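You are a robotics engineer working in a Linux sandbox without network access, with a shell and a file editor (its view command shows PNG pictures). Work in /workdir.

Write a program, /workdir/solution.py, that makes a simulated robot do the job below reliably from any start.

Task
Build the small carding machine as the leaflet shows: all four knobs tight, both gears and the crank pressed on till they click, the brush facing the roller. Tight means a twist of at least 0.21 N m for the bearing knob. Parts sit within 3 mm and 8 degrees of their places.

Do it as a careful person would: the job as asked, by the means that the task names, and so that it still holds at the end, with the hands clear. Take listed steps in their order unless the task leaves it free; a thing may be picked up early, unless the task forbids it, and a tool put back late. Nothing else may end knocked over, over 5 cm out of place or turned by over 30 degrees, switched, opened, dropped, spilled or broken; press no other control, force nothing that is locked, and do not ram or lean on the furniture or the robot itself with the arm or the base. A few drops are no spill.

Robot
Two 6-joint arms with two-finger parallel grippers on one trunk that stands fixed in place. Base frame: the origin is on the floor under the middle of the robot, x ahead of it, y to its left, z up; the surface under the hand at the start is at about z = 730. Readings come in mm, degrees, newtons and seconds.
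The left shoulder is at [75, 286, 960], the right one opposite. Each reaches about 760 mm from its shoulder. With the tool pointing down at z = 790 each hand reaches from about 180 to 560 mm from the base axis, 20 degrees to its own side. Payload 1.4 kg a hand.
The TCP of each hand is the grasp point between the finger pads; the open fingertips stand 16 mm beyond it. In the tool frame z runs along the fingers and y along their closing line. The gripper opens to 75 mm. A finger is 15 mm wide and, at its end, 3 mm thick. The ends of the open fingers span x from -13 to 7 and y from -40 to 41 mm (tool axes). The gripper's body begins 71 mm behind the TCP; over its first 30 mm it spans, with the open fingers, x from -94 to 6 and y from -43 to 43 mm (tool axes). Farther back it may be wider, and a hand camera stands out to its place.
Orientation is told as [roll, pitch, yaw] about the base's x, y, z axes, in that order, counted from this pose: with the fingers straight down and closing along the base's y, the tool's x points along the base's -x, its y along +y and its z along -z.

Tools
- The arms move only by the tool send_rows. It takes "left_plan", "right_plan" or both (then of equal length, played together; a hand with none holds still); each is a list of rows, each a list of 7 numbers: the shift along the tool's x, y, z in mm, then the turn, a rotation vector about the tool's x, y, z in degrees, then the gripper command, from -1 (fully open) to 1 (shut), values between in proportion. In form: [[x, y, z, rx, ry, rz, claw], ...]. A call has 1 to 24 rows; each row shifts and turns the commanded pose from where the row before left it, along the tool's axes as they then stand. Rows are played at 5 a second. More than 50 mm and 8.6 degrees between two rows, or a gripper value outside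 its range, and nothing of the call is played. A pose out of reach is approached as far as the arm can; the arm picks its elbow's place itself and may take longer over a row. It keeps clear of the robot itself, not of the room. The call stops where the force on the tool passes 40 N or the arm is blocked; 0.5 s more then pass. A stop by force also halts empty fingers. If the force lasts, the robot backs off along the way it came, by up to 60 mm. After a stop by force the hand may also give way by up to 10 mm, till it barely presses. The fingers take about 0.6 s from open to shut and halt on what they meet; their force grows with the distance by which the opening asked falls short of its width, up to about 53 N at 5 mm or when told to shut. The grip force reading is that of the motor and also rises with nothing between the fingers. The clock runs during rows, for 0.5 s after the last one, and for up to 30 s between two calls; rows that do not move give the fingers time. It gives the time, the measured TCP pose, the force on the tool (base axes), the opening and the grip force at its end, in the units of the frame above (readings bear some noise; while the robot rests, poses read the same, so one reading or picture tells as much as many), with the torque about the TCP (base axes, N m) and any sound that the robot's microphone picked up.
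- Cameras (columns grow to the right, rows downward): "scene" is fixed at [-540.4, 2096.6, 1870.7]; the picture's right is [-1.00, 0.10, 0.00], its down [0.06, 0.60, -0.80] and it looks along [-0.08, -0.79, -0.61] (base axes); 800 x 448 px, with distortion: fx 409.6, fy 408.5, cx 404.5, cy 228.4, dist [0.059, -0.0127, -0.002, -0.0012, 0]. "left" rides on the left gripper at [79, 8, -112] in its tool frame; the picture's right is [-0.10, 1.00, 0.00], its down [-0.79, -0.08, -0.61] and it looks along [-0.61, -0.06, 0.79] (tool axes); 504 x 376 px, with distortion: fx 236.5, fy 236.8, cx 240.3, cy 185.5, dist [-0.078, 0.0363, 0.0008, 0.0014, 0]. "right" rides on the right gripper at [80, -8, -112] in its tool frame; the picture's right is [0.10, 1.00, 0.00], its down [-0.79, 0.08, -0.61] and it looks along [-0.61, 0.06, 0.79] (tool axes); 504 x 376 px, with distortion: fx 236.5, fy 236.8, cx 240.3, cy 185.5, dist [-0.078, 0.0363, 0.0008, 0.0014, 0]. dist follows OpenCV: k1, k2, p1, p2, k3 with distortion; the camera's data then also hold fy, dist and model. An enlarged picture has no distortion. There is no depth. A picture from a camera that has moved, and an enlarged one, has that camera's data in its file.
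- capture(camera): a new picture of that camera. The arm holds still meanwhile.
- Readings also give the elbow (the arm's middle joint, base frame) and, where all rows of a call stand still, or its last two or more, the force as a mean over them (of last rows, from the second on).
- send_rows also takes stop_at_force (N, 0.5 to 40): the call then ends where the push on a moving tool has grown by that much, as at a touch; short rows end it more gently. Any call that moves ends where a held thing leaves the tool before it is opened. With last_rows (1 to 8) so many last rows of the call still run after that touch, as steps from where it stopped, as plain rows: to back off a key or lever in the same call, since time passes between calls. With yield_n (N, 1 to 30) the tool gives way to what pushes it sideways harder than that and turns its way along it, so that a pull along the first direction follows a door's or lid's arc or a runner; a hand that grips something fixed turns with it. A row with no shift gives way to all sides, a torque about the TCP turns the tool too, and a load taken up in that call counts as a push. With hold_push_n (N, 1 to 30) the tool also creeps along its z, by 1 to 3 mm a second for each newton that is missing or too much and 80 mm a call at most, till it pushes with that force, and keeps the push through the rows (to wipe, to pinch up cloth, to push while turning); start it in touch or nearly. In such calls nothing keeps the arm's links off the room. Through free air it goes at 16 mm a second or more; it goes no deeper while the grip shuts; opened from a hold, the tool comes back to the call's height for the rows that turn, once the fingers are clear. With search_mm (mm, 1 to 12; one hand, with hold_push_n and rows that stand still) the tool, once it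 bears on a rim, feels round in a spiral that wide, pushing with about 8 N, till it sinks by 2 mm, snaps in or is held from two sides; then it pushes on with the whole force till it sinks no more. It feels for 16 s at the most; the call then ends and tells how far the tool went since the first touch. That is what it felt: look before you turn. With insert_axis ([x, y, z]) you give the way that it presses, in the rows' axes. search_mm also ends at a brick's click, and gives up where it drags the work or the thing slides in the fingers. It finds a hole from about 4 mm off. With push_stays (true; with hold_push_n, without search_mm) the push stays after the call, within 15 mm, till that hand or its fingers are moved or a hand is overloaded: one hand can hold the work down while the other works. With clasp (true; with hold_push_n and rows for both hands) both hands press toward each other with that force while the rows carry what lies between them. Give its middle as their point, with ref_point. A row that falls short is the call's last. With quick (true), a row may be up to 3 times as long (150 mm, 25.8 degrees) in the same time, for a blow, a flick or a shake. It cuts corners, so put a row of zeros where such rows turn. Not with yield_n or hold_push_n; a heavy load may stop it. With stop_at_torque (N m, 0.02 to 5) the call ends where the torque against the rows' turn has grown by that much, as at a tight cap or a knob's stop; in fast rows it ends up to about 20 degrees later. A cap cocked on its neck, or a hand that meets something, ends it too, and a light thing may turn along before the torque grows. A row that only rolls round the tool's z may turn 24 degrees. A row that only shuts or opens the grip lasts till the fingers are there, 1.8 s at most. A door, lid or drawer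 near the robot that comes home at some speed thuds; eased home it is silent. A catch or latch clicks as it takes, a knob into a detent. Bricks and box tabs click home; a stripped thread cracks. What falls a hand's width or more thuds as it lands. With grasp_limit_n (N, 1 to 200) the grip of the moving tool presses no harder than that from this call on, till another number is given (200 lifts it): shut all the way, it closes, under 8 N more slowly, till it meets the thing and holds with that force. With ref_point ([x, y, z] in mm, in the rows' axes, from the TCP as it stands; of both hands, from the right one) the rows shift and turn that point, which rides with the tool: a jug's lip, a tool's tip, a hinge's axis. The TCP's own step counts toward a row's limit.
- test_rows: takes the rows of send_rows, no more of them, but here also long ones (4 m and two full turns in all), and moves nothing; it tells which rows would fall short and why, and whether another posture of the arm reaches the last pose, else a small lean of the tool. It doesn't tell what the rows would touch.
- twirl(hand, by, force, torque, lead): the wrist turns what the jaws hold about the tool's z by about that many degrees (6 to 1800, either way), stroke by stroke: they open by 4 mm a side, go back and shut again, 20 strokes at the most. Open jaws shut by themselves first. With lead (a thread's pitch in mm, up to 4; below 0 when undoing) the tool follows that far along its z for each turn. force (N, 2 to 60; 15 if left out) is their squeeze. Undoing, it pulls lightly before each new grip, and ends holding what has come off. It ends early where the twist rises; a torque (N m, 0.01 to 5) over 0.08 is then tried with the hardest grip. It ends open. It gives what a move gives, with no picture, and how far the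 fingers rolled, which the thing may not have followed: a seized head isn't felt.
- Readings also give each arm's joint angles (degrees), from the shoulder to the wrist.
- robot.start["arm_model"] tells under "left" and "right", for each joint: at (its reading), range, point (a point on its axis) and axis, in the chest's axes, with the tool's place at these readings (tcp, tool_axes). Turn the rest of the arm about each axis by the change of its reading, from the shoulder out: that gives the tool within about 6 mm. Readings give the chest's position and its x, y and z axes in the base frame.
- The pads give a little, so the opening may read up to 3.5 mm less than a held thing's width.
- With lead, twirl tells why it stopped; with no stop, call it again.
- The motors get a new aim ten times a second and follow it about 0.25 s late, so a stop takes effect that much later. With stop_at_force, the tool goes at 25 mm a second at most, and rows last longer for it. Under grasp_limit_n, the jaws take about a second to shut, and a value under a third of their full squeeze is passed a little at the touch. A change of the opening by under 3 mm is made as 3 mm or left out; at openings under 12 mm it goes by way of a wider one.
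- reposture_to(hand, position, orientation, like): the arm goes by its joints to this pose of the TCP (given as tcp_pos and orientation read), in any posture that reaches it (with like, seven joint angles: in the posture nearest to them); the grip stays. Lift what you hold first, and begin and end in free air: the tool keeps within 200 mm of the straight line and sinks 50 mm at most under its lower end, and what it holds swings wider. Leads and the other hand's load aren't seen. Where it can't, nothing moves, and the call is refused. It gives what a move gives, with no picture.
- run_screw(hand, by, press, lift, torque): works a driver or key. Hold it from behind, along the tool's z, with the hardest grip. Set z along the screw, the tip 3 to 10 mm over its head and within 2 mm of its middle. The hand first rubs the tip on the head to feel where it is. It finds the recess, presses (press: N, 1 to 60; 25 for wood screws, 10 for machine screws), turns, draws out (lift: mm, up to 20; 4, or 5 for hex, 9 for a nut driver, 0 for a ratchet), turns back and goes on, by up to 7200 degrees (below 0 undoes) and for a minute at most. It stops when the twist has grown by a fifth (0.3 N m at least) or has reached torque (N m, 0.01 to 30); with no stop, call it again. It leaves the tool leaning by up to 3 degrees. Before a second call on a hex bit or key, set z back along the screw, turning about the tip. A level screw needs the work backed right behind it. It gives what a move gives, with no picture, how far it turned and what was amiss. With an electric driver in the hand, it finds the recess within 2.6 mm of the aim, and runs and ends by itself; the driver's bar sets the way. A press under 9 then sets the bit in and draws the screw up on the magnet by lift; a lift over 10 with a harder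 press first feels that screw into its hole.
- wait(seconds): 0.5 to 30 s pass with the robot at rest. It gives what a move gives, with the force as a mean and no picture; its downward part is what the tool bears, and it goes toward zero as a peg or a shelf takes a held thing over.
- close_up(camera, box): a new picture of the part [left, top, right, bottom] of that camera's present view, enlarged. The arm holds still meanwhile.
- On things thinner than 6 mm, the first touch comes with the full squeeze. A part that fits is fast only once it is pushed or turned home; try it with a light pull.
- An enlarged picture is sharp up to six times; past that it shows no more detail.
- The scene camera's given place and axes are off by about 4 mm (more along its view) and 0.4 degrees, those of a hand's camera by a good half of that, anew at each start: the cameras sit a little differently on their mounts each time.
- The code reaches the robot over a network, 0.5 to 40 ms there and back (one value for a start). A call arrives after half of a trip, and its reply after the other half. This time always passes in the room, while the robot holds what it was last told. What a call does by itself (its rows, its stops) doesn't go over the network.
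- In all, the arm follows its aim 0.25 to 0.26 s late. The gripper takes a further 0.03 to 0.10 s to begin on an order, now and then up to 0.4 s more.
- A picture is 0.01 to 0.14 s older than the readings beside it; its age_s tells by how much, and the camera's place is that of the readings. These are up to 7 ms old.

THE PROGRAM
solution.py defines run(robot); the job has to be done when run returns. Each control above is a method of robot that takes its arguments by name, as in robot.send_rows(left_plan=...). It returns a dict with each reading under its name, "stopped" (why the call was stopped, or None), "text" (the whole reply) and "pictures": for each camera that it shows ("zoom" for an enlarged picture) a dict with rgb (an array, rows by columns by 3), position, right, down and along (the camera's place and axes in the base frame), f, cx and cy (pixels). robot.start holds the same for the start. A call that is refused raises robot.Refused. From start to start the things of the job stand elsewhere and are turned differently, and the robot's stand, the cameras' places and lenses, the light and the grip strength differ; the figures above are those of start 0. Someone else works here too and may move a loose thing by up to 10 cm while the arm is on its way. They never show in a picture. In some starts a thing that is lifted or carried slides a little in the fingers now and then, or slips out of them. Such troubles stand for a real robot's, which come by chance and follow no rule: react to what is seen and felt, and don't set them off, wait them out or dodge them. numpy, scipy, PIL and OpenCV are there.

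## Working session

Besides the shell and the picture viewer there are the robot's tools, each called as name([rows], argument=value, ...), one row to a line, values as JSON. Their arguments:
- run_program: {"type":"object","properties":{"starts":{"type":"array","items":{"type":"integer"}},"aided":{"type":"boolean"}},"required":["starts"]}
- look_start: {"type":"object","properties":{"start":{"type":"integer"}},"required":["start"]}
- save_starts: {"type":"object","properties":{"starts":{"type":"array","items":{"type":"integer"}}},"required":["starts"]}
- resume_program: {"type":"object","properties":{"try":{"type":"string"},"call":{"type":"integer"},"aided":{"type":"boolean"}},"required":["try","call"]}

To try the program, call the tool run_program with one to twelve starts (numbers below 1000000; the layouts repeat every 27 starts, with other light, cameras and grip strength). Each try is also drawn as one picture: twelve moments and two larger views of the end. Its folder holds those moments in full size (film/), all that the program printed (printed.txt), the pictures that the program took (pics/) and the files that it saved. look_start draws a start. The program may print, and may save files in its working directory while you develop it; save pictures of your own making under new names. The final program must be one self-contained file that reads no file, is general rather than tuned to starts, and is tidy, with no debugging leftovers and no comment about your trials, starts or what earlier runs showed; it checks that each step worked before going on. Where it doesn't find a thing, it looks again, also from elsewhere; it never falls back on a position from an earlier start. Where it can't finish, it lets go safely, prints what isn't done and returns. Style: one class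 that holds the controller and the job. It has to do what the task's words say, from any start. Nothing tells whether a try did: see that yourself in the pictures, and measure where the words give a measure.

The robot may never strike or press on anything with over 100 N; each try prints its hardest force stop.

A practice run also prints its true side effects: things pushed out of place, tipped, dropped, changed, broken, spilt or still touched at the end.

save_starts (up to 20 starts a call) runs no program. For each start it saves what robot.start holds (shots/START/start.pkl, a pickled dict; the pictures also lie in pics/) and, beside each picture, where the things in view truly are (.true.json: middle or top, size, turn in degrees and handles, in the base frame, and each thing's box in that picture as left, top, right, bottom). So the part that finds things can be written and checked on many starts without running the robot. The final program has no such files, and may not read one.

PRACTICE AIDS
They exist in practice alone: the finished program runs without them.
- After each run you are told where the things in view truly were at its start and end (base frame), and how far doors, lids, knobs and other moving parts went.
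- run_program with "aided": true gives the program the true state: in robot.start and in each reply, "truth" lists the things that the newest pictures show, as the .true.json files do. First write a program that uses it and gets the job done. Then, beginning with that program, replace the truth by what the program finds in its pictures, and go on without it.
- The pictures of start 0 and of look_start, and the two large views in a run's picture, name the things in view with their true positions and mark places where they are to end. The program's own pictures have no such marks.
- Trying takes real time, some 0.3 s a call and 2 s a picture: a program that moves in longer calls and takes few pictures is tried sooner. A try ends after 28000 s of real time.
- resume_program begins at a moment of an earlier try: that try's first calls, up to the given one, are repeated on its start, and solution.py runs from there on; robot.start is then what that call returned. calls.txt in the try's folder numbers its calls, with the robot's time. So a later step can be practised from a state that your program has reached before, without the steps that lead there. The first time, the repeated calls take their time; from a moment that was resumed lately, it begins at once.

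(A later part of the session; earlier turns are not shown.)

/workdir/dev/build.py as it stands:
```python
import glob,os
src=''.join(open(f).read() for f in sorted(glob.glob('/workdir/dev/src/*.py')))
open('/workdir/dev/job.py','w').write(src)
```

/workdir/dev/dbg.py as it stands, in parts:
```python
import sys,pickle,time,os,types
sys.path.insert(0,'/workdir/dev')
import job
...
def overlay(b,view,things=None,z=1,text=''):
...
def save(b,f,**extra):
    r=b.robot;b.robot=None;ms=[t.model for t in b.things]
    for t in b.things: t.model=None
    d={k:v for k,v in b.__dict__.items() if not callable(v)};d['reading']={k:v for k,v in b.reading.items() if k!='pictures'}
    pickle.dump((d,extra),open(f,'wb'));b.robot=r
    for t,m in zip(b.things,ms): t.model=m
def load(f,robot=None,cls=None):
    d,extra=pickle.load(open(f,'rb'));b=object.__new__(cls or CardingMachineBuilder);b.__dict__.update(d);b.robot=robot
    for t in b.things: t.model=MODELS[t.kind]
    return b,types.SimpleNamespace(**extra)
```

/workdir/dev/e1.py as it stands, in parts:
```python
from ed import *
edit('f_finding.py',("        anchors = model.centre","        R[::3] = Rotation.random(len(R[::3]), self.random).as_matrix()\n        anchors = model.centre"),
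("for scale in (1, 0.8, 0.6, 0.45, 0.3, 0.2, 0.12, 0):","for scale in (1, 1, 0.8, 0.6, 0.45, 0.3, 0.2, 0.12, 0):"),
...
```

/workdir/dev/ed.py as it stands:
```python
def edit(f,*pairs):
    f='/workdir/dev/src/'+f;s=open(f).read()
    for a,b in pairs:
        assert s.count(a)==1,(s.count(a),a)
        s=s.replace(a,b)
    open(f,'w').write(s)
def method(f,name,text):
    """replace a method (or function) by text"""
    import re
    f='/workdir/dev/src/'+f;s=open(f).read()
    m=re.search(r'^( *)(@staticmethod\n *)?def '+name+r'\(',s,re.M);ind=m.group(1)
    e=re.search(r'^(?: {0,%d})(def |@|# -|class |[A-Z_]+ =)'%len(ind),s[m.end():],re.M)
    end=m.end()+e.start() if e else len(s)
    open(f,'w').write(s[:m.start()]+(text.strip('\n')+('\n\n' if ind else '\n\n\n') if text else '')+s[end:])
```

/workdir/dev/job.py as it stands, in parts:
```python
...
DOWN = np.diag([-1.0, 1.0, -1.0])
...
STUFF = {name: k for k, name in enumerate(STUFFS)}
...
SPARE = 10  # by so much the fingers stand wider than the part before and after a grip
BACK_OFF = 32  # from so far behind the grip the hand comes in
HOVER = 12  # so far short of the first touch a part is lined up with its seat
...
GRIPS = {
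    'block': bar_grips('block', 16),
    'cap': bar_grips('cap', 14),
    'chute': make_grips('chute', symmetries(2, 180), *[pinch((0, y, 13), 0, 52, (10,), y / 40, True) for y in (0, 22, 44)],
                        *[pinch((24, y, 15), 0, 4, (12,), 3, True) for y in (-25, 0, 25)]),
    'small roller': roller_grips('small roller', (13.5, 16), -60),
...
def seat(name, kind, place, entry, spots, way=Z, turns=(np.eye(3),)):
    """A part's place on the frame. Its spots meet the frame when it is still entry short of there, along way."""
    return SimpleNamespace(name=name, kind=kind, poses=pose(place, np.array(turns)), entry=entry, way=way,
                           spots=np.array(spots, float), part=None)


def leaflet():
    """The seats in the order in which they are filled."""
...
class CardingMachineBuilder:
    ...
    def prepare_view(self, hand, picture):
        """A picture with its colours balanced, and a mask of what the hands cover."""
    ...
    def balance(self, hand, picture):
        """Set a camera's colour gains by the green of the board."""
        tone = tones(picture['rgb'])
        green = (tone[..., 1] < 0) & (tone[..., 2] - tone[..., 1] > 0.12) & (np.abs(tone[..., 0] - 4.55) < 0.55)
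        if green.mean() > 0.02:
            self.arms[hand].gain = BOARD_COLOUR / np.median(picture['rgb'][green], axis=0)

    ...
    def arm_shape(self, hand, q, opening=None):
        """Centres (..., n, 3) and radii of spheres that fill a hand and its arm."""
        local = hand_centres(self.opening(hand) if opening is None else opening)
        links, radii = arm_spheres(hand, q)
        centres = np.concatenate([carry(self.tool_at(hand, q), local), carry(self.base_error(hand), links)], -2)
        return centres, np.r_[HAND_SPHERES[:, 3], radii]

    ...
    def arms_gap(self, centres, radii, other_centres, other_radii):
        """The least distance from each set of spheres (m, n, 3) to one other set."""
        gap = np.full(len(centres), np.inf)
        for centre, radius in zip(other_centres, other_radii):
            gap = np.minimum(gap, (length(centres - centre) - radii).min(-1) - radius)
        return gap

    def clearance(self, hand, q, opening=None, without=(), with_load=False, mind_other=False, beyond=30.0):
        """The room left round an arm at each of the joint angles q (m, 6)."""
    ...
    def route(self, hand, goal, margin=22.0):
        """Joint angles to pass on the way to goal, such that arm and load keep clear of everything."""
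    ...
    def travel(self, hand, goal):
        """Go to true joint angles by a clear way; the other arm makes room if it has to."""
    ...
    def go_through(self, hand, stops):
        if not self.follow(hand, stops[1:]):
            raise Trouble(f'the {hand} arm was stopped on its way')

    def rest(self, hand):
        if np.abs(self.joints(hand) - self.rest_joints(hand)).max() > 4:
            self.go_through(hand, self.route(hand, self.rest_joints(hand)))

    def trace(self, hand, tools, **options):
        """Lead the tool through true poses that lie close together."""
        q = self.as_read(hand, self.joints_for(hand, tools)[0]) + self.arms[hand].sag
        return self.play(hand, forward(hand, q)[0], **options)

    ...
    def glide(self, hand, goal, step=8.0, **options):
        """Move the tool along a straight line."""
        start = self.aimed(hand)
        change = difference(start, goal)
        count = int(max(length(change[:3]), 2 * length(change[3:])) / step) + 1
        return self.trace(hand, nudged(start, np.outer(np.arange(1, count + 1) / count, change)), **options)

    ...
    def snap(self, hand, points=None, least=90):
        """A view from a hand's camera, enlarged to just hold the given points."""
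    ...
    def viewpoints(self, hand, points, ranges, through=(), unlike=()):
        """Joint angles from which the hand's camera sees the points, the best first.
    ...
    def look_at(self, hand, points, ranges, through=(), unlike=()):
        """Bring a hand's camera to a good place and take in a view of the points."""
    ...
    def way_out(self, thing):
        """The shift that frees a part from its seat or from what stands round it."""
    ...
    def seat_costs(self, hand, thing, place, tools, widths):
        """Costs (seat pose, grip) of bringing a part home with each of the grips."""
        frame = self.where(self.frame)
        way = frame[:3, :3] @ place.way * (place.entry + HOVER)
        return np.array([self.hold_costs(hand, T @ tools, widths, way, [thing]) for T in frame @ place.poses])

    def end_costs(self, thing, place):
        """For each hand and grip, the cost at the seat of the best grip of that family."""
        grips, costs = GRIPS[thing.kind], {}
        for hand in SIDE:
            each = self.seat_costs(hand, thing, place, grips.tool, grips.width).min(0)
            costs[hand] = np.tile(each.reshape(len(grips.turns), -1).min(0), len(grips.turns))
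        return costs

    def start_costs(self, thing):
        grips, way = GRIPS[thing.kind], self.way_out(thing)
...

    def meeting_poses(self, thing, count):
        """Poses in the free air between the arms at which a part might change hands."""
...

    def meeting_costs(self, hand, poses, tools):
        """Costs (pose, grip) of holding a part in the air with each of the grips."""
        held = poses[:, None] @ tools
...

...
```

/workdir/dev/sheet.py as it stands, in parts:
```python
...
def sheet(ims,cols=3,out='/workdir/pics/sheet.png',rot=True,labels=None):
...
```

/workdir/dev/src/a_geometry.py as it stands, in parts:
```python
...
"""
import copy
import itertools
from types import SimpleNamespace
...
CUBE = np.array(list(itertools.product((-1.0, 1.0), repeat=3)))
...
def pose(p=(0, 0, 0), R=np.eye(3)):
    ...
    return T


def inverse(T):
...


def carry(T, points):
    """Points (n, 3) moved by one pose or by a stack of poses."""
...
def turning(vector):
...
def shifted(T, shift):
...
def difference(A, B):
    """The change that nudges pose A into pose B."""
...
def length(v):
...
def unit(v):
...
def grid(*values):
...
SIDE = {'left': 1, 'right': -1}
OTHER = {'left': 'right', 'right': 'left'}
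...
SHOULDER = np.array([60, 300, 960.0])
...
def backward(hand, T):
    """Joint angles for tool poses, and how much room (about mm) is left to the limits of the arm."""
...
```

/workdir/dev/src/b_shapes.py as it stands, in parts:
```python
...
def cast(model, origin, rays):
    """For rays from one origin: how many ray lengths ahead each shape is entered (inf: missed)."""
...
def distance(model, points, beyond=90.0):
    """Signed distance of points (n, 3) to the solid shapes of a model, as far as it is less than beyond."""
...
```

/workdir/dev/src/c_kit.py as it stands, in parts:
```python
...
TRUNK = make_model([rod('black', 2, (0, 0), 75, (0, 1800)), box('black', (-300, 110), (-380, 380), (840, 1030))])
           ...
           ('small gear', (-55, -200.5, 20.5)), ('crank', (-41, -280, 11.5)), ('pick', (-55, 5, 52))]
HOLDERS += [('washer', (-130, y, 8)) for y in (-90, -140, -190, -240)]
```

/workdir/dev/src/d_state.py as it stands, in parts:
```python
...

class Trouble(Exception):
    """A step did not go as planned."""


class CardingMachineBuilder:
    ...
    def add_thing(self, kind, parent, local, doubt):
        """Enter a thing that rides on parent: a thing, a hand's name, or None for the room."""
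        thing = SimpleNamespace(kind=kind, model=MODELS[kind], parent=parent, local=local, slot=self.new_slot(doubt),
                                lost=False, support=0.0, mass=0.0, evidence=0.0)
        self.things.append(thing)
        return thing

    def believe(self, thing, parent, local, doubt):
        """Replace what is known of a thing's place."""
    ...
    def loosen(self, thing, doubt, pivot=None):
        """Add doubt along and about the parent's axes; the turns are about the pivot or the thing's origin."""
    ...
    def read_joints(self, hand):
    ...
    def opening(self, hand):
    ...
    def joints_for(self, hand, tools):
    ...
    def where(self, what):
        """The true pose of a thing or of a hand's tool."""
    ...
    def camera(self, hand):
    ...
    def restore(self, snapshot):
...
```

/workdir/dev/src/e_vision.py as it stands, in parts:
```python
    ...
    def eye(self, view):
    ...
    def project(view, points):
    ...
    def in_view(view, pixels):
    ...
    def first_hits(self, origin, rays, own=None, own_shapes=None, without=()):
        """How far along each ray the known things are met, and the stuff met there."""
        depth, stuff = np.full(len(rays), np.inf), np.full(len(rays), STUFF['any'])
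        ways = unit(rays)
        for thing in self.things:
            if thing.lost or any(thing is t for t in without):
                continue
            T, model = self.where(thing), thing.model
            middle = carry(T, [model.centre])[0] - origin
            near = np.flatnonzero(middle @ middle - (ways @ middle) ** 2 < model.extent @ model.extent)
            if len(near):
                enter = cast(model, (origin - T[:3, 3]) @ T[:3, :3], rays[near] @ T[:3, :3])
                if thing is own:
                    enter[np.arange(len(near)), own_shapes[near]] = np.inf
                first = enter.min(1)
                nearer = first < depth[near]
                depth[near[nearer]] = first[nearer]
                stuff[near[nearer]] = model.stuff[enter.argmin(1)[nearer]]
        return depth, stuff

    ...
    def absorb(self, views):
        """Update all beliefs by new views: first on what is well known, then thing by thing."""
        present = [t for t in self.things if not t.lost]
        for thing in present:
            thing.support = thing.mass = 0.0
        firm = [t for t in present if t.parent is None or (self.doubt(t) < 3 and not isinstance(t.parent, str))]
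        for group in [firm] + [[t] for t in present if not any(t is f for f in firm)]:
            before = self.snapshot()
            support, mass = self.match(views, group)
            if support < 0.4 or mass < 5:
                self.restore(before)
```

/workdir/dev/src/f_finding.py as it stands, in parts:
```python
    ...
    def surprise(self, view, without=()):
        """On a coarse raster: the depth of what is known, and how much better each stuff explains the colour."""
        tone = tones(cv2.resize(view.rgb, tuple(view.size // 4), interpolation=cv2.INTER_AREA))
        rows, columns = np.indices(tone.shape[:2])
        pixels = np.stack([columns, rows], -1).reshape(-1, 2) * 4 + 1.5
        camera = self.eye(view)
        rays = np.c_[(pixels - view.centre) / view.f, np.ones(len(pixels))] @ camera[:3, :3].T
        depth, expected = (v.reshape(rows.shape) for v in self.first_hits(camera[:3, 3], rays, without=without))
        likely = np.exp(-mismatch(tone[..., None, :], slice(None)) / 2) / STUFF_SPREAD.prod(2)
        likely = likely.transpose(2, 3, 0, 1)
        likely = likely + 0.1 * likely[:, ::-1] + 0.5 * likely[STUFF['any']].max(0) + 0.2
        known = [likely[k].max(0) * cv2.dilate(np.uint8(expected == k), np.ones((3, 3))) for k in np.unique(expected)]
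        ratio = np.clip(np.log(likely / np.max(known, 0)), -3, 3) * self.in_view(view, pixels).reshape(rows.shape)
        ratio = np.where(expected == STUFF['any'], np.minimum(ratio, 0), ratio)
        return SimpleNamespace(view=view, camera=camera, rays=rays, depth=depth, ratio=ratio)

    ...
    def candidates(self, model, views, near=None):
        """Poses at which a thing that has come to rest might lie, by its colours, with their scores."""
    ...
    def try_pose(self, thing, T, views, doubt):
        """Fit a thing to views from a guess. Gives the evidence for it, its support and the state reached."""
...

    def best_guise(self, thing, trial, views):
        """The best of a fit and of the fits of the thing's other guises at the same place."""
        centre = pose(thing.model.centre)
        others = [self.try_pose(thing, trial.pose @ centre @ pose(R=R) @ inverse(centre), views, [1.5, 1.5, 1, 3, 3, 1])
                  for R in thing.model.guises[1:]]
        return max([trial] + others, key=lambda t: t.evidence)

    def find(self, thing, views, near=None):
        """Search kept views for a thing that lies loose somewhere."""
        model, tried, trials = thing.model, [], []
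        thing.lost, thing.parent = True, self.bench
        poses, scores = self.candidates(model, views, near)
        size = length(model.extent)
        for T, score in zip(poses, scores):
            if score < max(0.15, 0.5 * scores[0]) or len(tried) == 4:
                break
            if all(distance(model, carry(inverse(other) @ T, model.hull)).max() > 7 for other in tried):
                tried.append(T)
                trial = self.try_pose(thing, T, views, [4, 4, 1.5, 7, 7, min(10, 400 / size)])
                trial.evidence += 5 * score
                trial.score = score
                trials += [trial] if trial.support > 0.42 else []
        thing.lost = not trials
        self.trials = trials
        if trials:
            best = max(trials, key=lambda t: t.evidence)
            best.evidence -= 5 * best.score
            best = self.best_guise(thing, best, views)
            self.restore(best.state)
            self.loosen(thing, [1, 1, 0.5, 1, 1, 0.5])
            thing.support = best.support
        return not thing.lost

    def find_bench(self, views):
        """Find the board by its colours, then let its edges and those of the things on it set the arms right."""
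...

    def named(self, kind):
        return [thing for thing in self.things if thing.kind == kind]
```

```bash
cd /workdir/dev; python3 - <<'EOF'
import sys;sys.path.insert(0,'/workdir/dev')
from ed import *
edit('e_vision.py',("""        depth, stuff = np.full(len(rays), np.inf), np.full(len(rays), STUFF['any'])
""","""        depth, stuff = cast(TRUNK, origin, rays).min(1), np.full(len(rays), STUFF['any'])
"""),("support < 0.4 or mass < 5","support < 0.45 or mass < 5"))
edit('d_state.py',("lost=False, support=0.0,","lost=False, checked=True, support=0.0,"))
method('f_finding.py','best_guise','''
    def best_guise(self, thing, trial, views):
        """The best of a fit and of the fits of the thing's other guises at the same place; upright wins a tie."""
        centre = pose(thing.model.centre)
        others = [self.try_pose(thing, trial.pose @ centre @ pose(R=R) @ inverse(centre), views, [1.5, 1.5, 1, 3, 3, 1])
                  for R in thing.model.guises[1:]]
        return max([trial] + others, key=lambda t: t.evidence + 0.5 * t.pose[2, 2])
''')
method('f_finding.py','find','''
    def find(self, thing, views, near=None):
        """Search kept views for a thing that lies loose somewhere; with near, its last place is tried too."""
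        model, tried, trials = thing.model, [], []
        guesses = [] if thing.lost else [(self.where(thing), 0.3)]
        thing.lost, thing.parent = True, self.bench
        poses, scores = self.candidates(model, views, near)
        for T, score in zip(poses, scores):
            if score > max(0.15, 0.4 * scores[0]) and len(tried) < 5 and all(
                    distance(model, carry(inverse(other) @ T, model.hull)).max() > 7 for other in tried):
                tried.append(T)
                guesses.append((T, score))
        for T, score in guesses:
            trial = self.try_pose(thing, T, views, [4, 4, 1.5, 7, 7, min(10, 400 / length(model.extent))])
            trials += [(trial.evidence + 3 * score, trial)] if trial.support > FOUND else []
        thing.lost = not trials
        if trials:
            best = self.best_guise(thing, max(trials, key=lambda item: item[0])[1], views)
            self.restore(best.state)
            self.loosen(thing, [1, 1, 0.5, 1, 1, 0.5])
            thing.support = best.support
        return not thing.lost
''')
edit('f_finding.py',("    def named(self, kind):",'''    def hands_for(self, points):
        """The free hands, the one nearest to the points first."""
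        return sorted((hand for hand in SIDE if not self.arms[hand].load),
                      key=lambda hand: length(points.mean(0) - SHOULDER * [1, SIDE[hand], 1]))

    def survey(self):
        """Look over the whole bench, each round from other sides, till nothing is missing."""
        x, y = grid([-115, -40, 40, 115], [-135, -45, 45, 135])
        tiles = [(a, side * b) for side in (1, -1) for a, b in ((-90, 130), (130, 130), (130, 390), (-90, 390))]
        views, sights = [], {tile: [] for tile in tiles}
        for _ in range(3):
            for tile in tiles:
                points = carry(self.where(self.bench), np.c_[x + tile[0], y + tile[1], 0 * x + 10])
                for hand in self.hands_for(points):
                    with contextlib.suppress(Trouble):
                        views.append(self.look_at(hand, points, (330, 400, 480), unlike=sights[tile]))
                        sights[tile].append(views[-1].sight)
                        break
            for thing in self.things:
                if thing.lost:
                    thing.checked = False
                    self.find(thing, views)
            if not any(thing.lost for thing in self.things):
                return

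    def inspect(self, thing):
        """Look closely, from two sides, at where a part is thought to lie; then further round that place."""
        cloud = carry(self.where(thing), thing.model.cloud)
        middle, size = cloud.mean(0), length(thing.model.extent)
        ground = np.r_[middle[:2], self.where(self.bench)[2, 3] + 15] + 130 * CUBE * [1, 1, 0]
        views = []
        for points, ranges in ((np.r_[cloud, middle + 30 * CUBE], size + np.array([150, 200, 270])), (ground, (330, 400))):
            for _ in range(2):
                hand = self.hands_for(points)[0]
                views.append(self.look_at(hand, points, ranges, [thing], [view.sight for view in views]))
            if self.find(thing, views, middle):
                thing.checked = points is not ground
                return
        self.survey()
        if thing.lost:
            raise Trouble(f'the {thing.kind} is not to be seen')

    def named(self, kind):'''))
edit('a_geometry.py',("import copy\n","import contextlib\n"))
edit('d_state.py',("class Trouble(","FOUND = 0.55  # the share of its edges that must show for a thing to count as seen\nSLIP = np.array([1.2, 0.15, 1.2, 0.4, 2.5, 0.4])  # how a held part may have moved in the fingers between two looks\n\n\nclass Trouble("))
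edit('c_kit.py',("HOLDERS += [","LOOSE = ['chute', 'brush'] + 2 * ['block'] + 2 * ['cap'] + 4 * ['knob']\nHOLDERS += ["))
EOF
cat > src/i_handling.py <<'EOF'

    # ------------------------------------------------------------ handling a part

    def views_of(self, thing, hands, spots=()):
        """From each camera, a view of a thing with its surroundings and enlarged ones of the spots it can see."""
        T, views = self.where(thing), []
        for hand in hands:
            views.append(self.snap(hand, carry(T, thing.model.centre + (thing.model.extent + 25) * CUBE)))
            for spot in spots:
                pixel = self.project(views[-1], carry(inverse(self.camera(hand)), [spot]))
                if length(thing.model.extent) > 40 and self.in_view(views[-1], pixel)[0]:
                    views.insert(0, self.snap(hand, spot + 20 * CUBE))
        return views

    def watch(self, thing, hands, spots=()):
        """Measure anew how a held part sits in the fingers, and how it stands to what is round it."""
        if self.opening(thing.parent) < self.arms[thing.parent].width - 6:
            raise Trouble(f'the {thing.kind} has left the fingers')
        views = self.views_of(thing, hands, spots)
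        for slid in (1, 5):
            self.loosen(thing, slid * SLIP, 10 * Z)
            self.absorb(views)
            if thing.support > FOUND:
                return
        raise Trouble(f'the {thing.kind} is not seen in the fingers')

    def grasp(self, thing, hold):
        """Take a part, from where it lies or from the other hand."""
        hand, giver = hold.hand, thing.parent if isinstance(thing.parent, str) else None
        arm, spot, planned = self.arms[hand], [10 * Z], self.where(thing)
        self.fingers(hand, hold.width + SPARE)
        self.travel(hand, self.joints_for(hand, planned @ hold.tool @ pose(-BACK_OFF * Z))[0])
        for back in (BACK_OFF, 0):
            self.settle(hand, self.where(thing) @ hold.tool @ pose(-back * Z), spot, 1 + back / 10)
            if giver:
                self.watch(thing, SIDE)
            else:
                self.loosen(thing, [2, 2, 0.5, 1, 1, 1] if back else [0.5] * 6)
                self.absorb(self.views_of(thing, [hand]))
                if back and (thing.support < FOUND or length(difference(planned, self.where(thing))) > 12):
                    thing.checked = False
                    raise Trouble(f'the {thing.kind} is not where it was')
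        self.settle(hand, self.where(thing) @ hold.tool, spot, 1.0)
        self.fingers(hand, 0)
        if not -5 < self.opening(hand) - hold.width < 3:
            self.fingers(hand, hold.width + SPARE)
            self.back_off(hand)
            thing.checked = False
            raise Trouble(f'the grip on the {thing.kind} missed')
        held = inverse(self.where(hand)) @ self.where(thing) @ hold.tool
        squared = pose(held[:3, 3] * [1, 0, 1], turning(np.degrees(np.cross(held[:3, 1], Y))) @ held[:3, :3])
        self.believe(thing, hand, squared @ inverse(hold.tool), [0.1] * 6)
        self.loosen(thing, [0.5, 0.4, 0.5, 0.8, 1, 0.8], 10 * Z)
        arm.load, arm.width = thing, hold.width
        if giver:
            self.arms[giver].load = None
            self.fingers(giver, self.arms[giver].width + SPARE)
            self.back_off(giver)

    def back_off(self, hand):
        self.glide(hand, self.where(hand) @ pose(-BACK_OFF * Z))

    def release(self, thing, parent):
        """Open the fingers and draw the hand back; the part then rides on parent."""
        hand = thing.parent
        self.believe(thing, parent, inverse(self.where(parent)) @ self.where(thing), [1, 1, 2, 2, 2, 1])
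        self.arms[hand].load = None
        self.fingers(hand, self.arms[hand].width + SPARE)
        self.back_off(hand)

    def hand_over(self, thing, hold):
        """Hold a part out where the other hand can take it with the given grip."""
        giver, taker = thing.parent, hold.hand
        poses, own = self.meeting_poses(thing, 3000), inverse(thing.local)
        cost = (self.meeting_costs(giver, poses, own[None]) + self.meeting_costs(taker, poses, hold.tool[None]))[:, 0]
        for k in np.argsort(cost)[:min(np.isfinite(cost).sum(), 40)]:
            q = self.joints_for(giver, poses[k] @ own)[0]
            taking = self.joints_for(taker, poses[k] @ hold.tool @ pose(np.outer([0, -BACK_OFF], Z)))[0]
            centres, radii = self.arm_shape(giver, q)
            room = min(self.clearance(giver, q[None], with_load=True)[0], self.clearance(taker, taking).min(),
                       self.arms_gap(*self.arm_shape(taker, taking), centres[radii > 20], radii[radii > 20]).min() + 10)
            if room > 25:
                self.rest(taker)
                self.travel(giver, q)
                return self.grasp(thing, hold)
        raise Trouble(f'no place to pass the {thing.kind} on')

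    def fetch(self, thing, place):
        """Get a part into a hand, in a grip with which it can be put on its seat. Gives the pose to bring it to."""
        grips, ends = GRIPS[thing.kind], self.end_costs(thing, place)
        for _ in range(4):
            if not isinstance(thing.parent, str):
                hold, way = self.plan(thing, self.start_costs(thing), ends)[0], self.way_out(thing)
                self.grasp(thing, hold)
                self.glide(hold.hand, shifted(self.where(hold.hand), way), 5)
            hand = thing.parent
            self.watch(thing, [hand])
            turned = grips.turns @ inverse(thing.local)
            costs = self.seat_costs(hand, thing, place, turned, np.full(len(turned), self.arms[hand].width))
            ends['held'] = costs.min()
            holds = self.plan(thing, {side: np.full(len(grips.cost), np.inf) for side in SIDE}, ends)
            if len(holds) == 1:
                k, turn = np.unravel_index(costs.argmin(), costs.shape)
                thing.local = inverse(turned[turn])
                return place.poses[k]
            self.hand_over(thing, holds[1])
        raise Trouble(f'no good grip on the {thing.kind}')

    def post_watcher(self, thing, spots):
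        """Bring the free hand's camera to where it sees the spots from another side. Gives the cameras to use."""
        hand = thing.parent
        points = (spots[:, None] + 9 * CUBE).reshape(-1, 3)
        sight = unit(points.mean(0) - self.camera(hand)[:3, 3])
        for q in self.viewpoints(OTHER[hand], points, (230, 300, 380, 470), [self.frame], [sight, -Z])[:4]:
            with contextlib.suppress(Trouble):
                self.go_through(OTHER[hand], self.route(OTHER[hand], q))
                return list(SIDE)
        return [hand]

    def engage(self, thing, place, goal):
        """Line a held part up with its seat and feel it in by a few millimetres. Gives the cameras that see it."""
        hand = thing.parent
        bite = min(place.entry, 9)

        def tool(short):
            return self.where(self.frame) @ shifted(goal, short * place.way) @ inverse(thing.local)

        def spots():
            return carry(self.where(self.frame) @ shifted(goal, place.entry * place.way), place.spots)

        way = self.where(self.frame)[:3, :3] @ place.way
        self.travel(hand, self.joints_for(hand, tool(place.entry + HOVER))[0])
        hands = self.post_watcher(thing, spots())
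        self.watch(thing, hands)
        for attempt in range(6):
            for short, tolerance in ((5, 1.2), (3, 0.6)):
                self.settle(hand, tool(place.entry + short), carry(thing.local, place.spots), tolerance, way)
                self.watch(thing, hands, spots()) if short == 5 else None
            bottom = tool(place.entry - bite)
            self.glide(hand, bottom, 2.5)
            for radius in (1.5, 2.5):
                if (self.where(hand) - bottom)[:3, 3] @ way > 3.5:
                    self.stir(hand, bottom, way, radius)
            self.watch(thing, hands)
            short, aside = self.offset(thing, place)
            if short.max() < place.entry - 3 and aside.max() < 2.5:
                return hands
            self.glide(hand, tool(place.entry + HOVER / 2))
        raise Trouble(f'the {thing.kind} does not go in')

    def stir(self, hand, goal, way, radius):
        """Circle about a pose, square to way, in a spiral that opens and closes again."""
        across = unit(np.cross(way, [0.1, 1, 0.1]))
        angle = np.arange(24)[:, None] * 2 * np.pi / 6.5
        size = radius * np.interp(np.arange(24), (0, 9, 18, 23), (0.4, 1, 1, 0))[:, None]
        self.trace(hand, shifted(goal, size * (np.cos(angle) * across + np.sin(angle) * np.cross(way, across))))

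    def set_on(self, thing, place, goal):
        """Put a held part on its seat and let go."""
        hand = thing.parent
        hands = self.engage(thing, place, goal)
        way = self.where(self.frame)[:3, :3] @ place.way
        bottom = self.where(self.frame) @ shifted(goal, -2 * place.way) @ inverse(thing.local)
        self.glide(hand, bottom, 4)
        if (self.where(hand) - bottom)[:3, 3] @ way > 5:
            self.stir(hand, bottom, way, 1.5)
        self.release(thing, self.frame)
        return hands

    def seated(self, thing, place, hands):
        """Whether the cameras show a part on its seat."""
        self.absorb(self.views_of(thing, hands))
        short, aside = self.offset(thing, place)
        return thing.support > FOUND and np.abs(short).max() < 1.8 and aside.max() < 2.5
EOF
cat > src/j_job.py <<'EOF'

    # ------------------------------------------------------------ the job

    def prepare(self):
        if not self.find_bench([self.snap(hand) for hand in SIDE]):
            raise Trouble('the board is not to be seen')
        for kind in LOOSE:
            self.add_thing(kind, self.bench, np.eye(4), np.ones(6)).lost = True
        for hand in SIDE:
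            self.rest(hand)
        self.survey()

    def choose(self, place):
        """The part that is most easily brought to a seat."""
        used = [other.part for other in self.seats]
        parts = [t for t in self.named(place.kind) if not any(t is u for u in used)]
        if any(t.lost for t in parts):
            self.survey()
        parts = [t for t in parts if not t.lost]
        if not parts:
            raise Trouble(f'no {place.kind} is to be seen')
        if len(parts) == 1:
            return parts[0]
        ends, grips = self.end_costs(parts[0], place), GRIPS[place.kind]
        return min(parts, key=lambda t: min((grips.cost + cost + np.minimum(ends[hand], 30)).min()
                                            for hand, cost in self.start_costs(t).items()))

    def mount(self, place):
        thing = self.choose(place)
        while not thing.checked:
            self.inspect(thing)
        goal = self.fetch(thing, place)
        hands = self.set_on(thing, place, goal)
        if not self.seated(thing, place, hands):
            raise Trouble(f'the {place.name} does not sit right')
        self.believe(thing, self.frame, goal, [0.4, 0.4, 0.2, 0.3, 0.3, 0.3])
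        place.part = thing
EOF
cat > trace.py <<'EOF'
"""dev-only tracing subclass"""
from dbg import *
import traceback
def f1(v): return '['+' '.join('%.1f'%x for x in np.ravel(v))+']'
class Counter:
    def __init__(s,r): s.r=r;s.n=0;s.start=r.start;s.Refused=r.Refused
    def __getattr__(s,k):
        f=getattr(s.r,k)
        def g(**kw):
            s.n+=1;return f(**kw)
        return g
class Traced(CardingMachineBuilder):
    depth=0;pics=True;npic=0
    def log(s,*a):
        with open('log.txt','a') as f: print('%4d %5.0f'%(s.robot.n,s.reading['time_s']),' '*s.depth+' '.join(str(x) for x in a),file=f)
    def absorb(s,views):
        c0={v.hand:s.camera(v.hand) for v in views};l0=[t.local for t in s.things]
        super().absorb(views)
        show=[(t,l) for t,l in zip(s.things,l0) if isinstance(t.parent,str) or t is s.focus or t is s.frame]
        s.npic+=1
        s.log('look#%d'%s.npic,''.join(v.hand[0] for v in views),'cam',*[f1(difference(c0[h],s.camera(h))[:3]) for h in c0],*['| %s %.2f/%.0f %s'%(t.kind,t.support,t.mass,f1(difference(l,t.local)) if t is not s.frame else '') for t,l in show])
        if s.pics:
            os.makedirs('o',exist_ok=True);ims=[overlay(s,v) for v in views]
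            cv2.imwrite('o/%03d.jpg'%s.npic,np.hstack(ims))
    focus=None
    def play(s,hand,aims,**o):
        r=super().play(hand,aims,**o)
        if not r or s.reading.get('sound'): s.log('STOP' if not r else 'SOUND',hand,s.reading['stopped'],s.reading.get('sound'),s.reading['text'][:200].replace('\n',' '))
        return r
    def settle(s,hand,goal,spots,tol,way=Z):
        n=s.robot.n;super().settle(hand,goal,spots,tol,way);s.log('settle',hand,s.robot.n-n,'miss',f1(carry(s.where(hand),spots)-carry(goal,spots)))
    def stir(s,hand,goal,way,radius):
        a=difference(goal,s.where(hand));super().stir(hand,goal,way,radius);s.log('stir',radius,f1(a),'->',f1(difference(goal,s.where(hand))))
    def plan(s,thing,starts,ends):
        r=super().plan(thing,starts,ends);s.log('plan',thing.kind,'%.1f'%r[0].cost,*['%s at%s z%s'%(h.hand,f1(h.tool[:3,3]),f1(h.tool[:3,2])) for h in r]);return r
    def fingers(s,hand,o):
        super().fingers(hand,o);s.log('fingers',hand,'%.0f'%o,'->',s.opening(hand))
    def offset(s,thing,place):
        r=super().offset(thing,place)
        if sys._getframe(1).f_code.co_name!='way_out': s.log('offset short',f1(r[0]),'entry',place.entry,'aside',f1(r[1]))
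        return r
    def find(s,thing,views,near=None):
        r=super().find(thing,views,near);s.log('find',thing.kind,r,'%.2f'%thing.support,f1(carry(thing.local,[thing.model.centre])+[540,-30,739]),'up',f1(thing.local[:3,2]));return r
    def checkpoint(s,name):
        s.log('CHECKPOINT',name);save(s,'cp_%s.pkl'%name.replace(' ','_'),n=s.robot.n)
def wrap(name):
    def f(s,*a,**k):
        d=[x.name if hasattr(x,'name') else x.kind if hasattr(x,'kind') else x for x in a if isinstance(x,str) or hasattr(x,'kind')]
        for x in a:
            if hasattr(x,'slot'): s.focus=x
        s.log('>',name,*d);s.depth+=1
        try: return getattr(CardingMachineBuilder,name)(s,*a,**k)
        except Trouble as e:
            if not getattr(e,'told',0): s.log('TROUBLE',e);e.told=1
            raise
        finally: s.depth-=1
    setattr(Traced,name,f)
for n in 'mount inspect survey grasp hand_over engage release seated screw press drag recover'.split():
    if hasattr(CardingMachineBuilder,n): wrap(n)
def begin(robot,cp=None):
    r=Counter(robot)
    if not cp: return Traced(r)
    b,x=load(cp,r,Traced);r.n=x.n;b.depth=0
    fresh=leaflet()
    for a,c in zip(fresh,b.seats): a.part=c.part
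    b.seats=fresh
    return b
EOF
mv trace.py tracing.py; python3 build.py; cd ..; cat > solution.py <<'EOF'
import sys;sys.path.insert(0,'/workdir/dev')
from tracing import *
def run(robot):
    b=begin(robot)
    try:
        b.prepare()
        for p in b.seats[:11]:
            b.checkpoint(p.name);b.mount(p)
        b.checkpoint('end')
    except Exception: b.log(traceback.format_exc())
EOF
```

```text
(no output)
```

run_program(starts=[22])

```text
start 22: the program ran to its end; ended at 0 s after 2 calls; force stops 0; side effects: none; picture: runs/021_start22/film.png
truly, at the start (base frame, mm): feed chute middle [314.0, 145.0, 749.0], turned -2.0 degrees; bearing block middle [395.0, 378.0, 747.0], turned 0.0 degrees; bearing cap middle [395.0, -338.0, 746.0], turned 0.0 degrees; brass washer middle [260.0, -70.0, 749.0], turned -90.0 degrees; brass washer middle [260.0, -120.0, 749.0], turned -90.0 degrees; bearing block middle [374.0, 474.0, 744.0], turned 171.0 degrees; bearing cap middle [395.0, -386.0, 746.0], turned 0.0 degrees; brass washer middle [260.0, -170.0, 749.0], turned -90.0 degrees; brass washer middle [260.0, -220.0, 749.0], turned -90.0 degrees; large carding roller middle [467.0, 277.0, 798.0], turned -90.0 degrees; small carding roller middle [474.0, -243.0, 768.0], turned -90.0 degrees; packer brush middle [335.0, -93.0, 777.0], turned -90.0 degrees; batt pick middle [335.0, 25.0, 793.0], turned -90.0 degrees; bearing knob middle [264.0, 246.0, 755.0], turned -121.0 degrees; bearing knob middle [353.0, -23.0, 755.0], turned 92.0 degrees; bearing knob middle [210.0, -129.0, 746.0], turned 163.0 degrees
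truly, at the end (base frame, mm): feed chute middle [314.0, 145.0, 749.0], turned -2.0 degrees; bearing block middle [395.0, 378.0, 747.0], turned 0.0 degrees; bearing cap middle [395.0, -338.0, 746.0], turned 0.0 degrees; brass washer middle [260.0, -70.0, 749.0], turned -90.0 degrees; brass washer middle [260.0, -120.0, 749.0], turned -90.0 degrees; bearing block middle [374.0, 474.0, 744.0], turned 171.0 degrees; bearing cap middle [395.0, -386.0, 746.0], turned 0.0 degrees; brass washer middle [260.0, -170.0, 749.0], turned -90.0 degrees; brass washer middle [260.0, -220.0, 749.0], turned -90.0 degrees; large carding roller middle [467.0, 277.0, 798.0], turned -90.0 degrees; small carding roller middle [474.0, -243.0, 768.0], turned -90.0 degrees; packer brush middle [335.0, -93.0, 777.0], turned -90.0 degrees; batt pick middle [335.0, 25.0, 793.0], turned -90.0 degrees; bearing knob middle [264.0, 246.0, 755.0], turned -121.0 degrees; bearing knob middle [353.0, -23.0, 755.0], turned 92.0 degrees; bearing knob middle [210.0, -129.0, 746.0], turned 163.0 degrees
```

```bash
cd /workdir; cut -c1-190 runs/021*/log.txt | head -120
```

```text
   2     0 Traceback (most recent call last):
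  File "solution.py", line 6, in run
    b.prepare()
    ~~~~~~~~~^^
  File "/workdir/dev/job.py", line 1745, in prepare
    raise Trouble('the board is not to be seen')
job.Trouble: the board is not to be seen
```

```bash
cd /workdir/dev; cat t2.py; grep -n "def find_bench" -A22 job.py | head -40; wc -l src/*; grep -c "def " job.py
```

```text
from dbg import *
from truth import offset
ims=[]
for s in range(27):
    st=pickle.load(open(f'/workdir/shots/{s}/start.pkl','rb'))
    b=CardingMachineBuilder(types.SimpleNamespace(start=st));vs=[]
    for h in SIDE:
        p=dict(st['pictures'][h]);K=np.array([[p['f'],0,p['cx']],[0,p.get('fy',p['f']),p['cy']],[0,0,1]]);K2=K.copy();K2[1,1]=p['f']
        p['rgb']=cv2.undistort(p['rgb'],K,np.array(p['dist']),None,K2)
        b.balance(h,p);vs.append(b.prepare_view(h,p))
    t=time.time();sup=b.find_bench(vs)
    print(s,'%.2f'%sup,difference(pose(offset(s)+[540,-30,739]),b.bench.local),'%.1fs'%(time.time()-t))
    ims+=[overlay(b,v,text=str(s)) for v in vs]
sheet(ims[:16],4,rot=False)
1136:    def find_bench(self, views):
1137-        """Find the board by its colours, then let its edges and those of the things on it set the arms right."""
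1138-        self.bench = self.add_thing('bench', None, np.eye(4), [25, 30, 3, 0.1, 0.1, 3])
1139-        self.frame = self.add_thing('frame', self.bench, FRAME_HOME, [1, 1, 0.1, 0.05, 0.05, 0.3])
1140-        for kind, place in HOLDERS:
1141-            self.add_thing(kind, self.bench, pose(place), [0.7, 0.7, 0.3, 1, 1, 1])
1142-        maps = [self.surprise(view, without=self.things) for view in views]
1143-        marks = [(MODELS['bench'], np.eye(4), 4)] + [(t.model, t.local, 1) for t in (self.frame, self.named('large gear')[0])]
1144-        x, y, yaw = grid(np.arange(300, 720, 40), np.arange(-320, 400, 40), np.arange(-24, 25, 8))
1145-        poses, _ = self.evolve(pose(np.c_[x, y, 0 * x + BOARD_HEIGHT], spin(2, yaw)), 0 * x,
1146-                               lambda T: sum(share * self.colour_score(m, T @ local, maps) for m, local, share in marks),
1147-                               np.array([20, 20, 0, 0, 0, 3]), lambda T, _: T, np.array([40] * 3 + [8] * 3))
1148-        start = self.snapshot()
1149-        for T in poses:
1150-            self.restore(start)
1151-            self.bench.local = T
1152-            if all(self.match([view], self.things)[0] > 0.45 for view in views):
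1153-                return True
1154-        return False
1155-
1156-    def hands_for(self, points):
1157-        """The free hands, the one nearest to the points first."""
1158-        return sorted((hand for hand in SIDE if not self.arms[hand].load),
  191 src/a_geometry.py
  172 src/b_shapes.py
  131 src/c_kit.py
   90 src/c_kit2.py
  160 src/d_state.py
  251 src/e_vision.py
  205 src/f_finding.py
  249 src/g_motion.py
  116 src/h_planning.py
  174 src/i_handling.py
   37 src/j_job.py
 1776 total
148
```

```bash
cd /workdir/dev; cat > t6.py <<'EOF'
from dbg import *
import json,glob
s=22;st=pickle.load(open(f'/workdir/shots/{s}/start.pkl','rb'))
b=CardingMachineBuilder(types.SimpleNamespace(start=st));vs=[]
for h,n in zip(SIDE,(1,2)):
    p=json.load(open(f'/workdir/runs/021_start22/pics/00{n}_zoom.json'));print({k:v for k,v in p.items() if k in('f','cx','cy','position')})
    p['rgb']=cv2.imread(f'/workdir/runs/021_start22/pics/00{n}_zoom.png')[...,::-1]
    b.balance(h,p);vs.append(b.prepare_view(h,p))
m=b.match
def mm(*a):
    r=m(*a);print(r);return r
b.match=mm
print(b.find_bench(vs),b.bench.local[:3,3]);sheet([overlay(b,v) for v in vs],2,rot=False)
EOF
python3 t6.py 2>&1 | tail -20
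```

```text
{'position': [237.6, 111.8, 1088.3], 'f': 227.0, 'cx': 241.7, 'cy': 185.9}
{'position': [231.6, -126.9, 1088.9], 'f': 227.0, 'cx': 241.7, 'cy': 185.9}
(np.float64(0.042042734388390866), np.float64(200.36736464221718))
(np.float64(0.08495199087469965), np.float64(264.9945145689998))
(np.float64(0.15041102417336846), np.float64(68.2967145113111))
(np.float64(0.08766360944419012), np.float64(475.3051642423661))
(np.float64(0.05739527659929687), np.float64(249.98849474593402))
(np.float64(0.06938451168038634), np.float64(265.429363554483))
(np.float64(0.05613665686924193), np.float64(274.68934171021186))
(np.float64(0.08290916918453495), np.float64(301.3398228205515))
(np.float64(0.04295886123221281), np.float64(197.8891194644009))
(np.float64(0.1948154290718404), np.float64(370.5968080793647))
(np.float64(0.04661139030075783), np.float64(315.69871100056776))
(np.float64(0.10932933165503837), np.float64(72.81527187431612))
False [ 152.94 -376.54  739.12]
```

```bash
cd /workdir/dev; python3 - <<'EOF'
from ed import *
edit('f_finding.py',("np.where(expected == STUFF['any'], np.minimum(ratio, 0), ratio)","np.where((expected == STUFF['any']) & np.isfinite(depth), np.minimum(ratio, 0), ratio)"))
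EOF
python3 build.py; python3 t6.py | tail -3
```

```text
(np.float64(0.7738461332005335), np.float64(657.0713649664029))
(np.float64(0.8401436965915849), np.float64(633.5721526464067))
True [395.61  17.77 739.54]
```

run_program(starts=[22])

```text
start 22: the program ran to its end; ended at 58 s after 26 calls; force stops 0; side effects: none; picture: runs/022_start22/film.png
truly, at the start (base frame, mm): feed chute middle [314.0, 145.0, 749.0], turned -2.0 degrees; bearing block middle [395.0, 378.0, 747.0], turned 0.0 degrees; bearing cap middle [395.0, -338.0, 746.0], turned 0.0 degrees; brass washer middle [260.0, -70.0, 749.0], turned -90.0 degrees; brass washer middle [260.0, -120.0, 749.0], turned -90.0 degrees; bearing block middle [374.0, 474.0, 744.0], turned 171.0 degrees; bearing cap middle [395.0, -386.0, 746.0], turned 0.0 degrees; brass washer middle [260.0, -170.0, 749.0], turned -90.0 degrees; brass washer middle [260.0, -220.0, 749.0], turned -90.0 degrees; large carding roller middle [467.0, 277.0, 798.0], turned -90.0 degrees; small carding roller middle [474.0, -243.0, 768.0], turned -90.0 degrees; packer brush middle [335.0, -93.0, 777.0], turned -90.0 degrees; batt pick middle [335.0, 25.0, 793.0], turned -90.0 degrees; bearing knob middle [264.0, 246.0, 755.0], turned -121.0 degrees; bearing knob middle [353.0, -23.0, 755.0], turned 92.0 degrees; bearing knob middle [210.0, -129.0, 746.0], turned 163.0 degrees
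truly, at the end (base frame, mm): feed chute middle [314.0, 145.0, 749.0], turned -2.0 degrees; bearing block middle [395.0, 378.0, 747.0], turned 0.0 degrees; bearing cap middle [395.0, -338.0, 746.0], turned 0.0 degrees; brass washer middle [260.0, -70.0, 749.0], turned -90.0 degrees; brass washer middle [260.0, -120.0, 749.0], turned -90.0 degrees; bearing block middle [374.0, 474.0, 744.0], turned 171.0 degrees; bearing cap middle [395.0, -386.0, 746.0], turned 0.0 degrees; brass washer middle [260.0, -170.0, 749.0], turned -90.0 degrees; brass washer middle [260.0, -220.0, 749.0], turned -90.0 degrees; large carding roller middle [467.0, 277.0, 798.0], turned -90.0 degrees; small carding roller middle [474.0, -243.0, 768.0], turned -90.0 degrees; packer brush middle [335.0, -93.0, 777.0], turned -90.0 degrees; batt pick middle [335.0, 25.0, 793.0], turned -90.0 degrees; bearing knob middle [264.0, 246.0, 755.0], turned -121.0 degrees; bearing knob middle [353.0, -23.0, 755.0], turned 92.0 degrees; bearing knob middle [210.0, -129.0, 746.0], turned 163.0 degrees
```

```bash
cd /workdir; cut -c1-190 runs/022*/log.txt | head -120
```

```text
   4     7 > survey
   6     9  look#1 l cam [-4.9 -0.1 -0.7] | frame 0.95/153 
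   8    12  look#2 l cam [-0.1 -2.1 -0.3] | frame 0.93/328 
  10    15  look#3 l cam [-3.5 0.1 0.7] | frame 0.00/0 
  12    17  look#4 l cam [-0.3 -0.5 0.8] | frame 0.00/0 
  14    19  look#5 r cam [0.7 0.2 0.1] | frame 0.98/138 
  16    21  look#6 r cam [-1.1 -0.7 0.1] | frame 0.96/370 
  18    23  look#7 r cam [-0.1 -1.7 -0.3] | frame 0.00/0 
  20    25  look#8 r cam [-0.1 -1.2 -0.6] | frame 0.00/0 
  20    25  find chute True 0.85 [464.3 94.6 749.0] up [-0.0 -0.0 1.0]
  20    25  find brush True 0.97 [484.5 -143.1 778.2] up [-0.0 -0.0 1.0]
  20    25  find block True 0.96 [523.7 423.6 748.3] up [-0.0 0.2 1.0]
  20    25  find block True 0.95 [544.4 327.2 751.5] up [-0.0 -0.0 1.0]
  20    25  find cap True 0.96 [544.0 -435.6 745.8] up [0.0 0.0 1.0]
  20    25  find cap True 0.98 [543.8 -387.7 746.7] up [0.0 0.0 1.0]
  20    25  find knob True 0.91 [414.5 195.7 755.2] up [-0.0 -0.0 1.0]
  20    25  find knob True 0.76 [360.4 -177.4 748.3] up [-0.0 -0.1 1.0]
  20    25  find knob True 0.90 [503.0 -73.0 755.6] up [0.0 0.0 1.0]
  20    25  find knob True 0.64 [363.6 116.7 747.1] up [-0.1 -0.1 -1.0]
  20    25 CHECKPOINT feed chute
  20    25 > mount feed chute
  20    25  > inspect chute
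  22    49   look#9 l cam [0.5 0.0 -1.3] | frame 0.00/0  | chute 0.94/246 [-0.1 -0.2 -0.2 -0.5 0.3 0.0]
  24    52   look#10 l cam [0.9 0.3 0.3] | frame 0.00/0  | chute 0.94/294 [-0.1 0.0 0.2 -0.1 0.0 -0.0]
  24    52   find chute True 0.94 [464.2 94.5 749.0] up [0.0 -0.0 1.0]
  24    52  plan chute 3.5 left at[0.0 27.0 21.7] z[0.0 -0.5 -0.9]
  24    52  > grasp chute
  25    55   fingers left 62 -> 62.0
  26    58   STOP left None None time_s: 57.5 left_tcp_pos: [286.4, 136.5, 791.6] left_orientation: [3.1, -21.5, 7.2] left_ft_force: [0.5, -1.0, 0.0] left_moment: [0.03, 0.0, 0.03] left_widt
  26    58   TROUBLE the left arm was stopped on its way
  26    58 Traceback (most recent call last):
  File "solution.py", line 8, in run
    b.checkpoint(p.name);b.mount(p)
                         ~~~~~~~^^^
  File "/workdir/dev/tracing.py", line 52, in f
    try: return getattr(CardingMachineBuilder,name)(s,*a,**k)
                ~~~~~~~~~~~~~~~~~~~~~~~~~~~~~~~~~~~^^^^^^^^^^
  File "/workdir/dev/job.py", line 1771, in mount
    goal = self.fetch(thing, place)
  File "/workdir/dev/job.py", line 1659, in fetch
    self.grasp(thing, hold)
    ~~~~~~~~~~^^^^^^^^^^^^^
  File "/workdir/dev/tracing.py", line 52, in f
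    try: return getattr(CardingMachineBuilder,name)(s,*a,**k)
                ~~~~~~~~~~~~~~~~~~~~~~~~~~~~~~~~~~~^^^^^^^^^^
  File "/workdir/dev/job.py", line 1597, in grasp
    self.travel(hand, self.joints_for(hand, planned @ hold.tool @ pose(-BACK_OFF * Z))[0])
    ~~~~~~~~~~~^^^^^^^^^^^^^^^^^^^^^^^^^^^^^^^^^^^^^^^^^^^^^^^^^^^^^^^^^^^^^^^^^^^^^^^^^^^
  File "/workdir/dev/job.py", line 1346, in travel
    self.go_through(hand, stops)
    ~~~~~~~~~~~~~~~^^^^^^^^^^^^^
  File "/workdir/dev/job.py", line 1350, in go_through
    raise Trouble(f'the {hand} arm was stopped on its way')
job.Trouble: the left arm was stopped on its way
```

```bash
cd /workdir; tail -3 runs/022*/calls.txt; grep -rn "out of reach" --include=printed.txt runs | cut -c1-400 | head -5; cd dev; python3 - <<'EOF'
from ed import *
edit('../tracing.py',("s.reading['text'][:200].replace('\\n',' ')","' '.join(l for l in s.reading['text'].split('\\n') if not l.startswith(('time_s','left_','right_','chest')))[:400],'q',f1(backward(hand,aims[-1])[0]),f1(s.read_joints(hand))"))
EOF
python3 - <<'EOF'
from dbg import *
T=pose([286.4,136.5,791.6],Rotation.from_euler('xyz',[3.1,-21.5,7.2],degrees=True).as_matrix()@DOWN);print(backward('left',T))
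EOF
```

```text
24 51.8 s close_up
25 55.2 s send_rows
26 57.5 s send_rows
runs/006_start0/printed.txt:10:right hand out of reach, approached as far as the arm can: row 9 (row 9: joint 4 at its end (1 is at the shoulder); short by 11.0 mm and 1.0 degrees)
runs/005_start0/printed.txt:10:right hand out of reach, approached as far as the arm can: row 16 (row 16: the arm is stretched; short by 24.0 mm and 4.0 degrees)
(array([ 40.09,  13.39, 136.68,  17.28, 107.79,  45.9 ]), np.float64(153.29351231061025))
```

```bash
cd /workdir; cat > mk.sh <<'EOF'
#!/bin/bash
# usage: mk.sh RUN CPNAME LASTSEAT [extra code file]
python3 /workdir/dev/build.py
if [ "$1" = new ]; then CP=None; else CP="'$(ls -d /workdir/runs/$1*|tail -1)/cp_$2.pkl'"; grep "CHECKPOINT ${2//_/ }\$" $(ls -d /workdir/runs/$1*|tail -1)/log.txt; ls -d /workdir/runs/$1*|tail -1; fi
cat > /workdir/solution.py <<EOT
import sys;sys.path.insert(0,'/workdir/dev')
from tracing import *
def run(robot):
    cp=$CP
    b=begin(robot,cp)
    try:
        if not cp: b.prepare()
        for p in b.seats[:$3]:
            if p.part is None: b.checkpoint(p.name);b.mount(p)
        b.checkpoint('end')
$( [ -n "$4" ] && sed 's/^/        /' $4 )
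    except Exception: b.log(''.join(traceback.format_exc().splitlines(True)[-7:]))
EOT
EOF
chmod +x mk.sh; ./mk.sh 022 feed_chute 11
```

```text
  20    25 CHECKPOINT feed chute
/workdir/runs/022_start22
```

resume_program(try="022_start22", call=20)

```text
start 22: the program ran to its end; ended at 36 s after 6 calls; force stops 0; side effects: none; picture: runs/023_start22/film.png
truly, at the start (base frame, mm): feed chute middle [314.0, 145.0, 749.0], turned -2.0 degrees; bearing block middle [395.0, 378.0, 747.0], turned 0.0 degrees; bearing cap middle [395.0, -338.0, 746.0], turned 0.0 degrees; brass washer middle [260.0, -70.0, 749.0], turned -90.0 degrees; brass washer middle [260.0, -120.0, 749.0], turned -90.0 degrees; bearing block middle [374.0, 474.0, 744.0], turned 171.0 degrees; bearing cap middle [395.0, -386.0, 746.0], turned 0.0 degrees; brass washer middle [260.0, -170.0, 749.0], turned -90.0 degrees; brass washer middle [260.0, -220.0, 749.0], turned -90.0 degrees; large carding roller middle [467.0, 277.0, 798.0], turned -90.0 degrees; small carding roller middle [474.0, -243.0, 768.0], turned -90.0 degrees; packer brush middle [335.0, -93.0, 777.0], turned -90.0 degrees; batt pick middle [335.0, 25.0, 793.0], turned -90.0 degrees; bearing knob middle [264.0, 246.0, 755.0], turned -121.0 degrees; bearing knob middle [353.0, -23.0, 755.0], turned 92.0 degrees; bearing knob middle [210.0, -129.0, 746.0], turned 163.0 degrees
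truly, at the end (base frame, mm): feed chute middle [314.0, 145.0, 749.0], turned -2.0 degrees; bearing block middle [395.0, 378.0, 747.0], turned 0.0 degrees; bearing cap middle [395.0, -338.0, 746.0], turned 0.0 degrees; brass washer middle [260.0, -70.0, 749.0], turned -90.0 degrees; brass washer middle [260.0, -120.0, 749.0], turned -90.0 degrees; bearing block middle [374.0, 474.0, 744.0], turned 171.0 degrees; bearing cap middle [395.0, -386.0, 746.0], turned 0.0 degrees; brass washer middle [260.0, -170.0, 749.0], turned -90.0 degrees; brass washer middle [260.0, -220.0, 749.0], turned -90.0 degrees; large carding roller middle [467.0, 277.0, 798.0], turned -90.0 degrees; small carding roller middle [474.0, -243.0, 768.0], turned -90.0 degrees; packer brush middle [335.0, -93.0, 777.0], turned -90.0 degrees; batt pick middle [335.0, 25.0, 793.0], turned -90.0 degrees; bearing knob middle [264.0, 246.0, 755.0], turned -121.0 degrees; bearing knob middle [353.0, -23.0, 755.0], turned 92.0 degrees; bearing knob middle [210.0, -129.0, 746.0], turned 163.0 degrees
```

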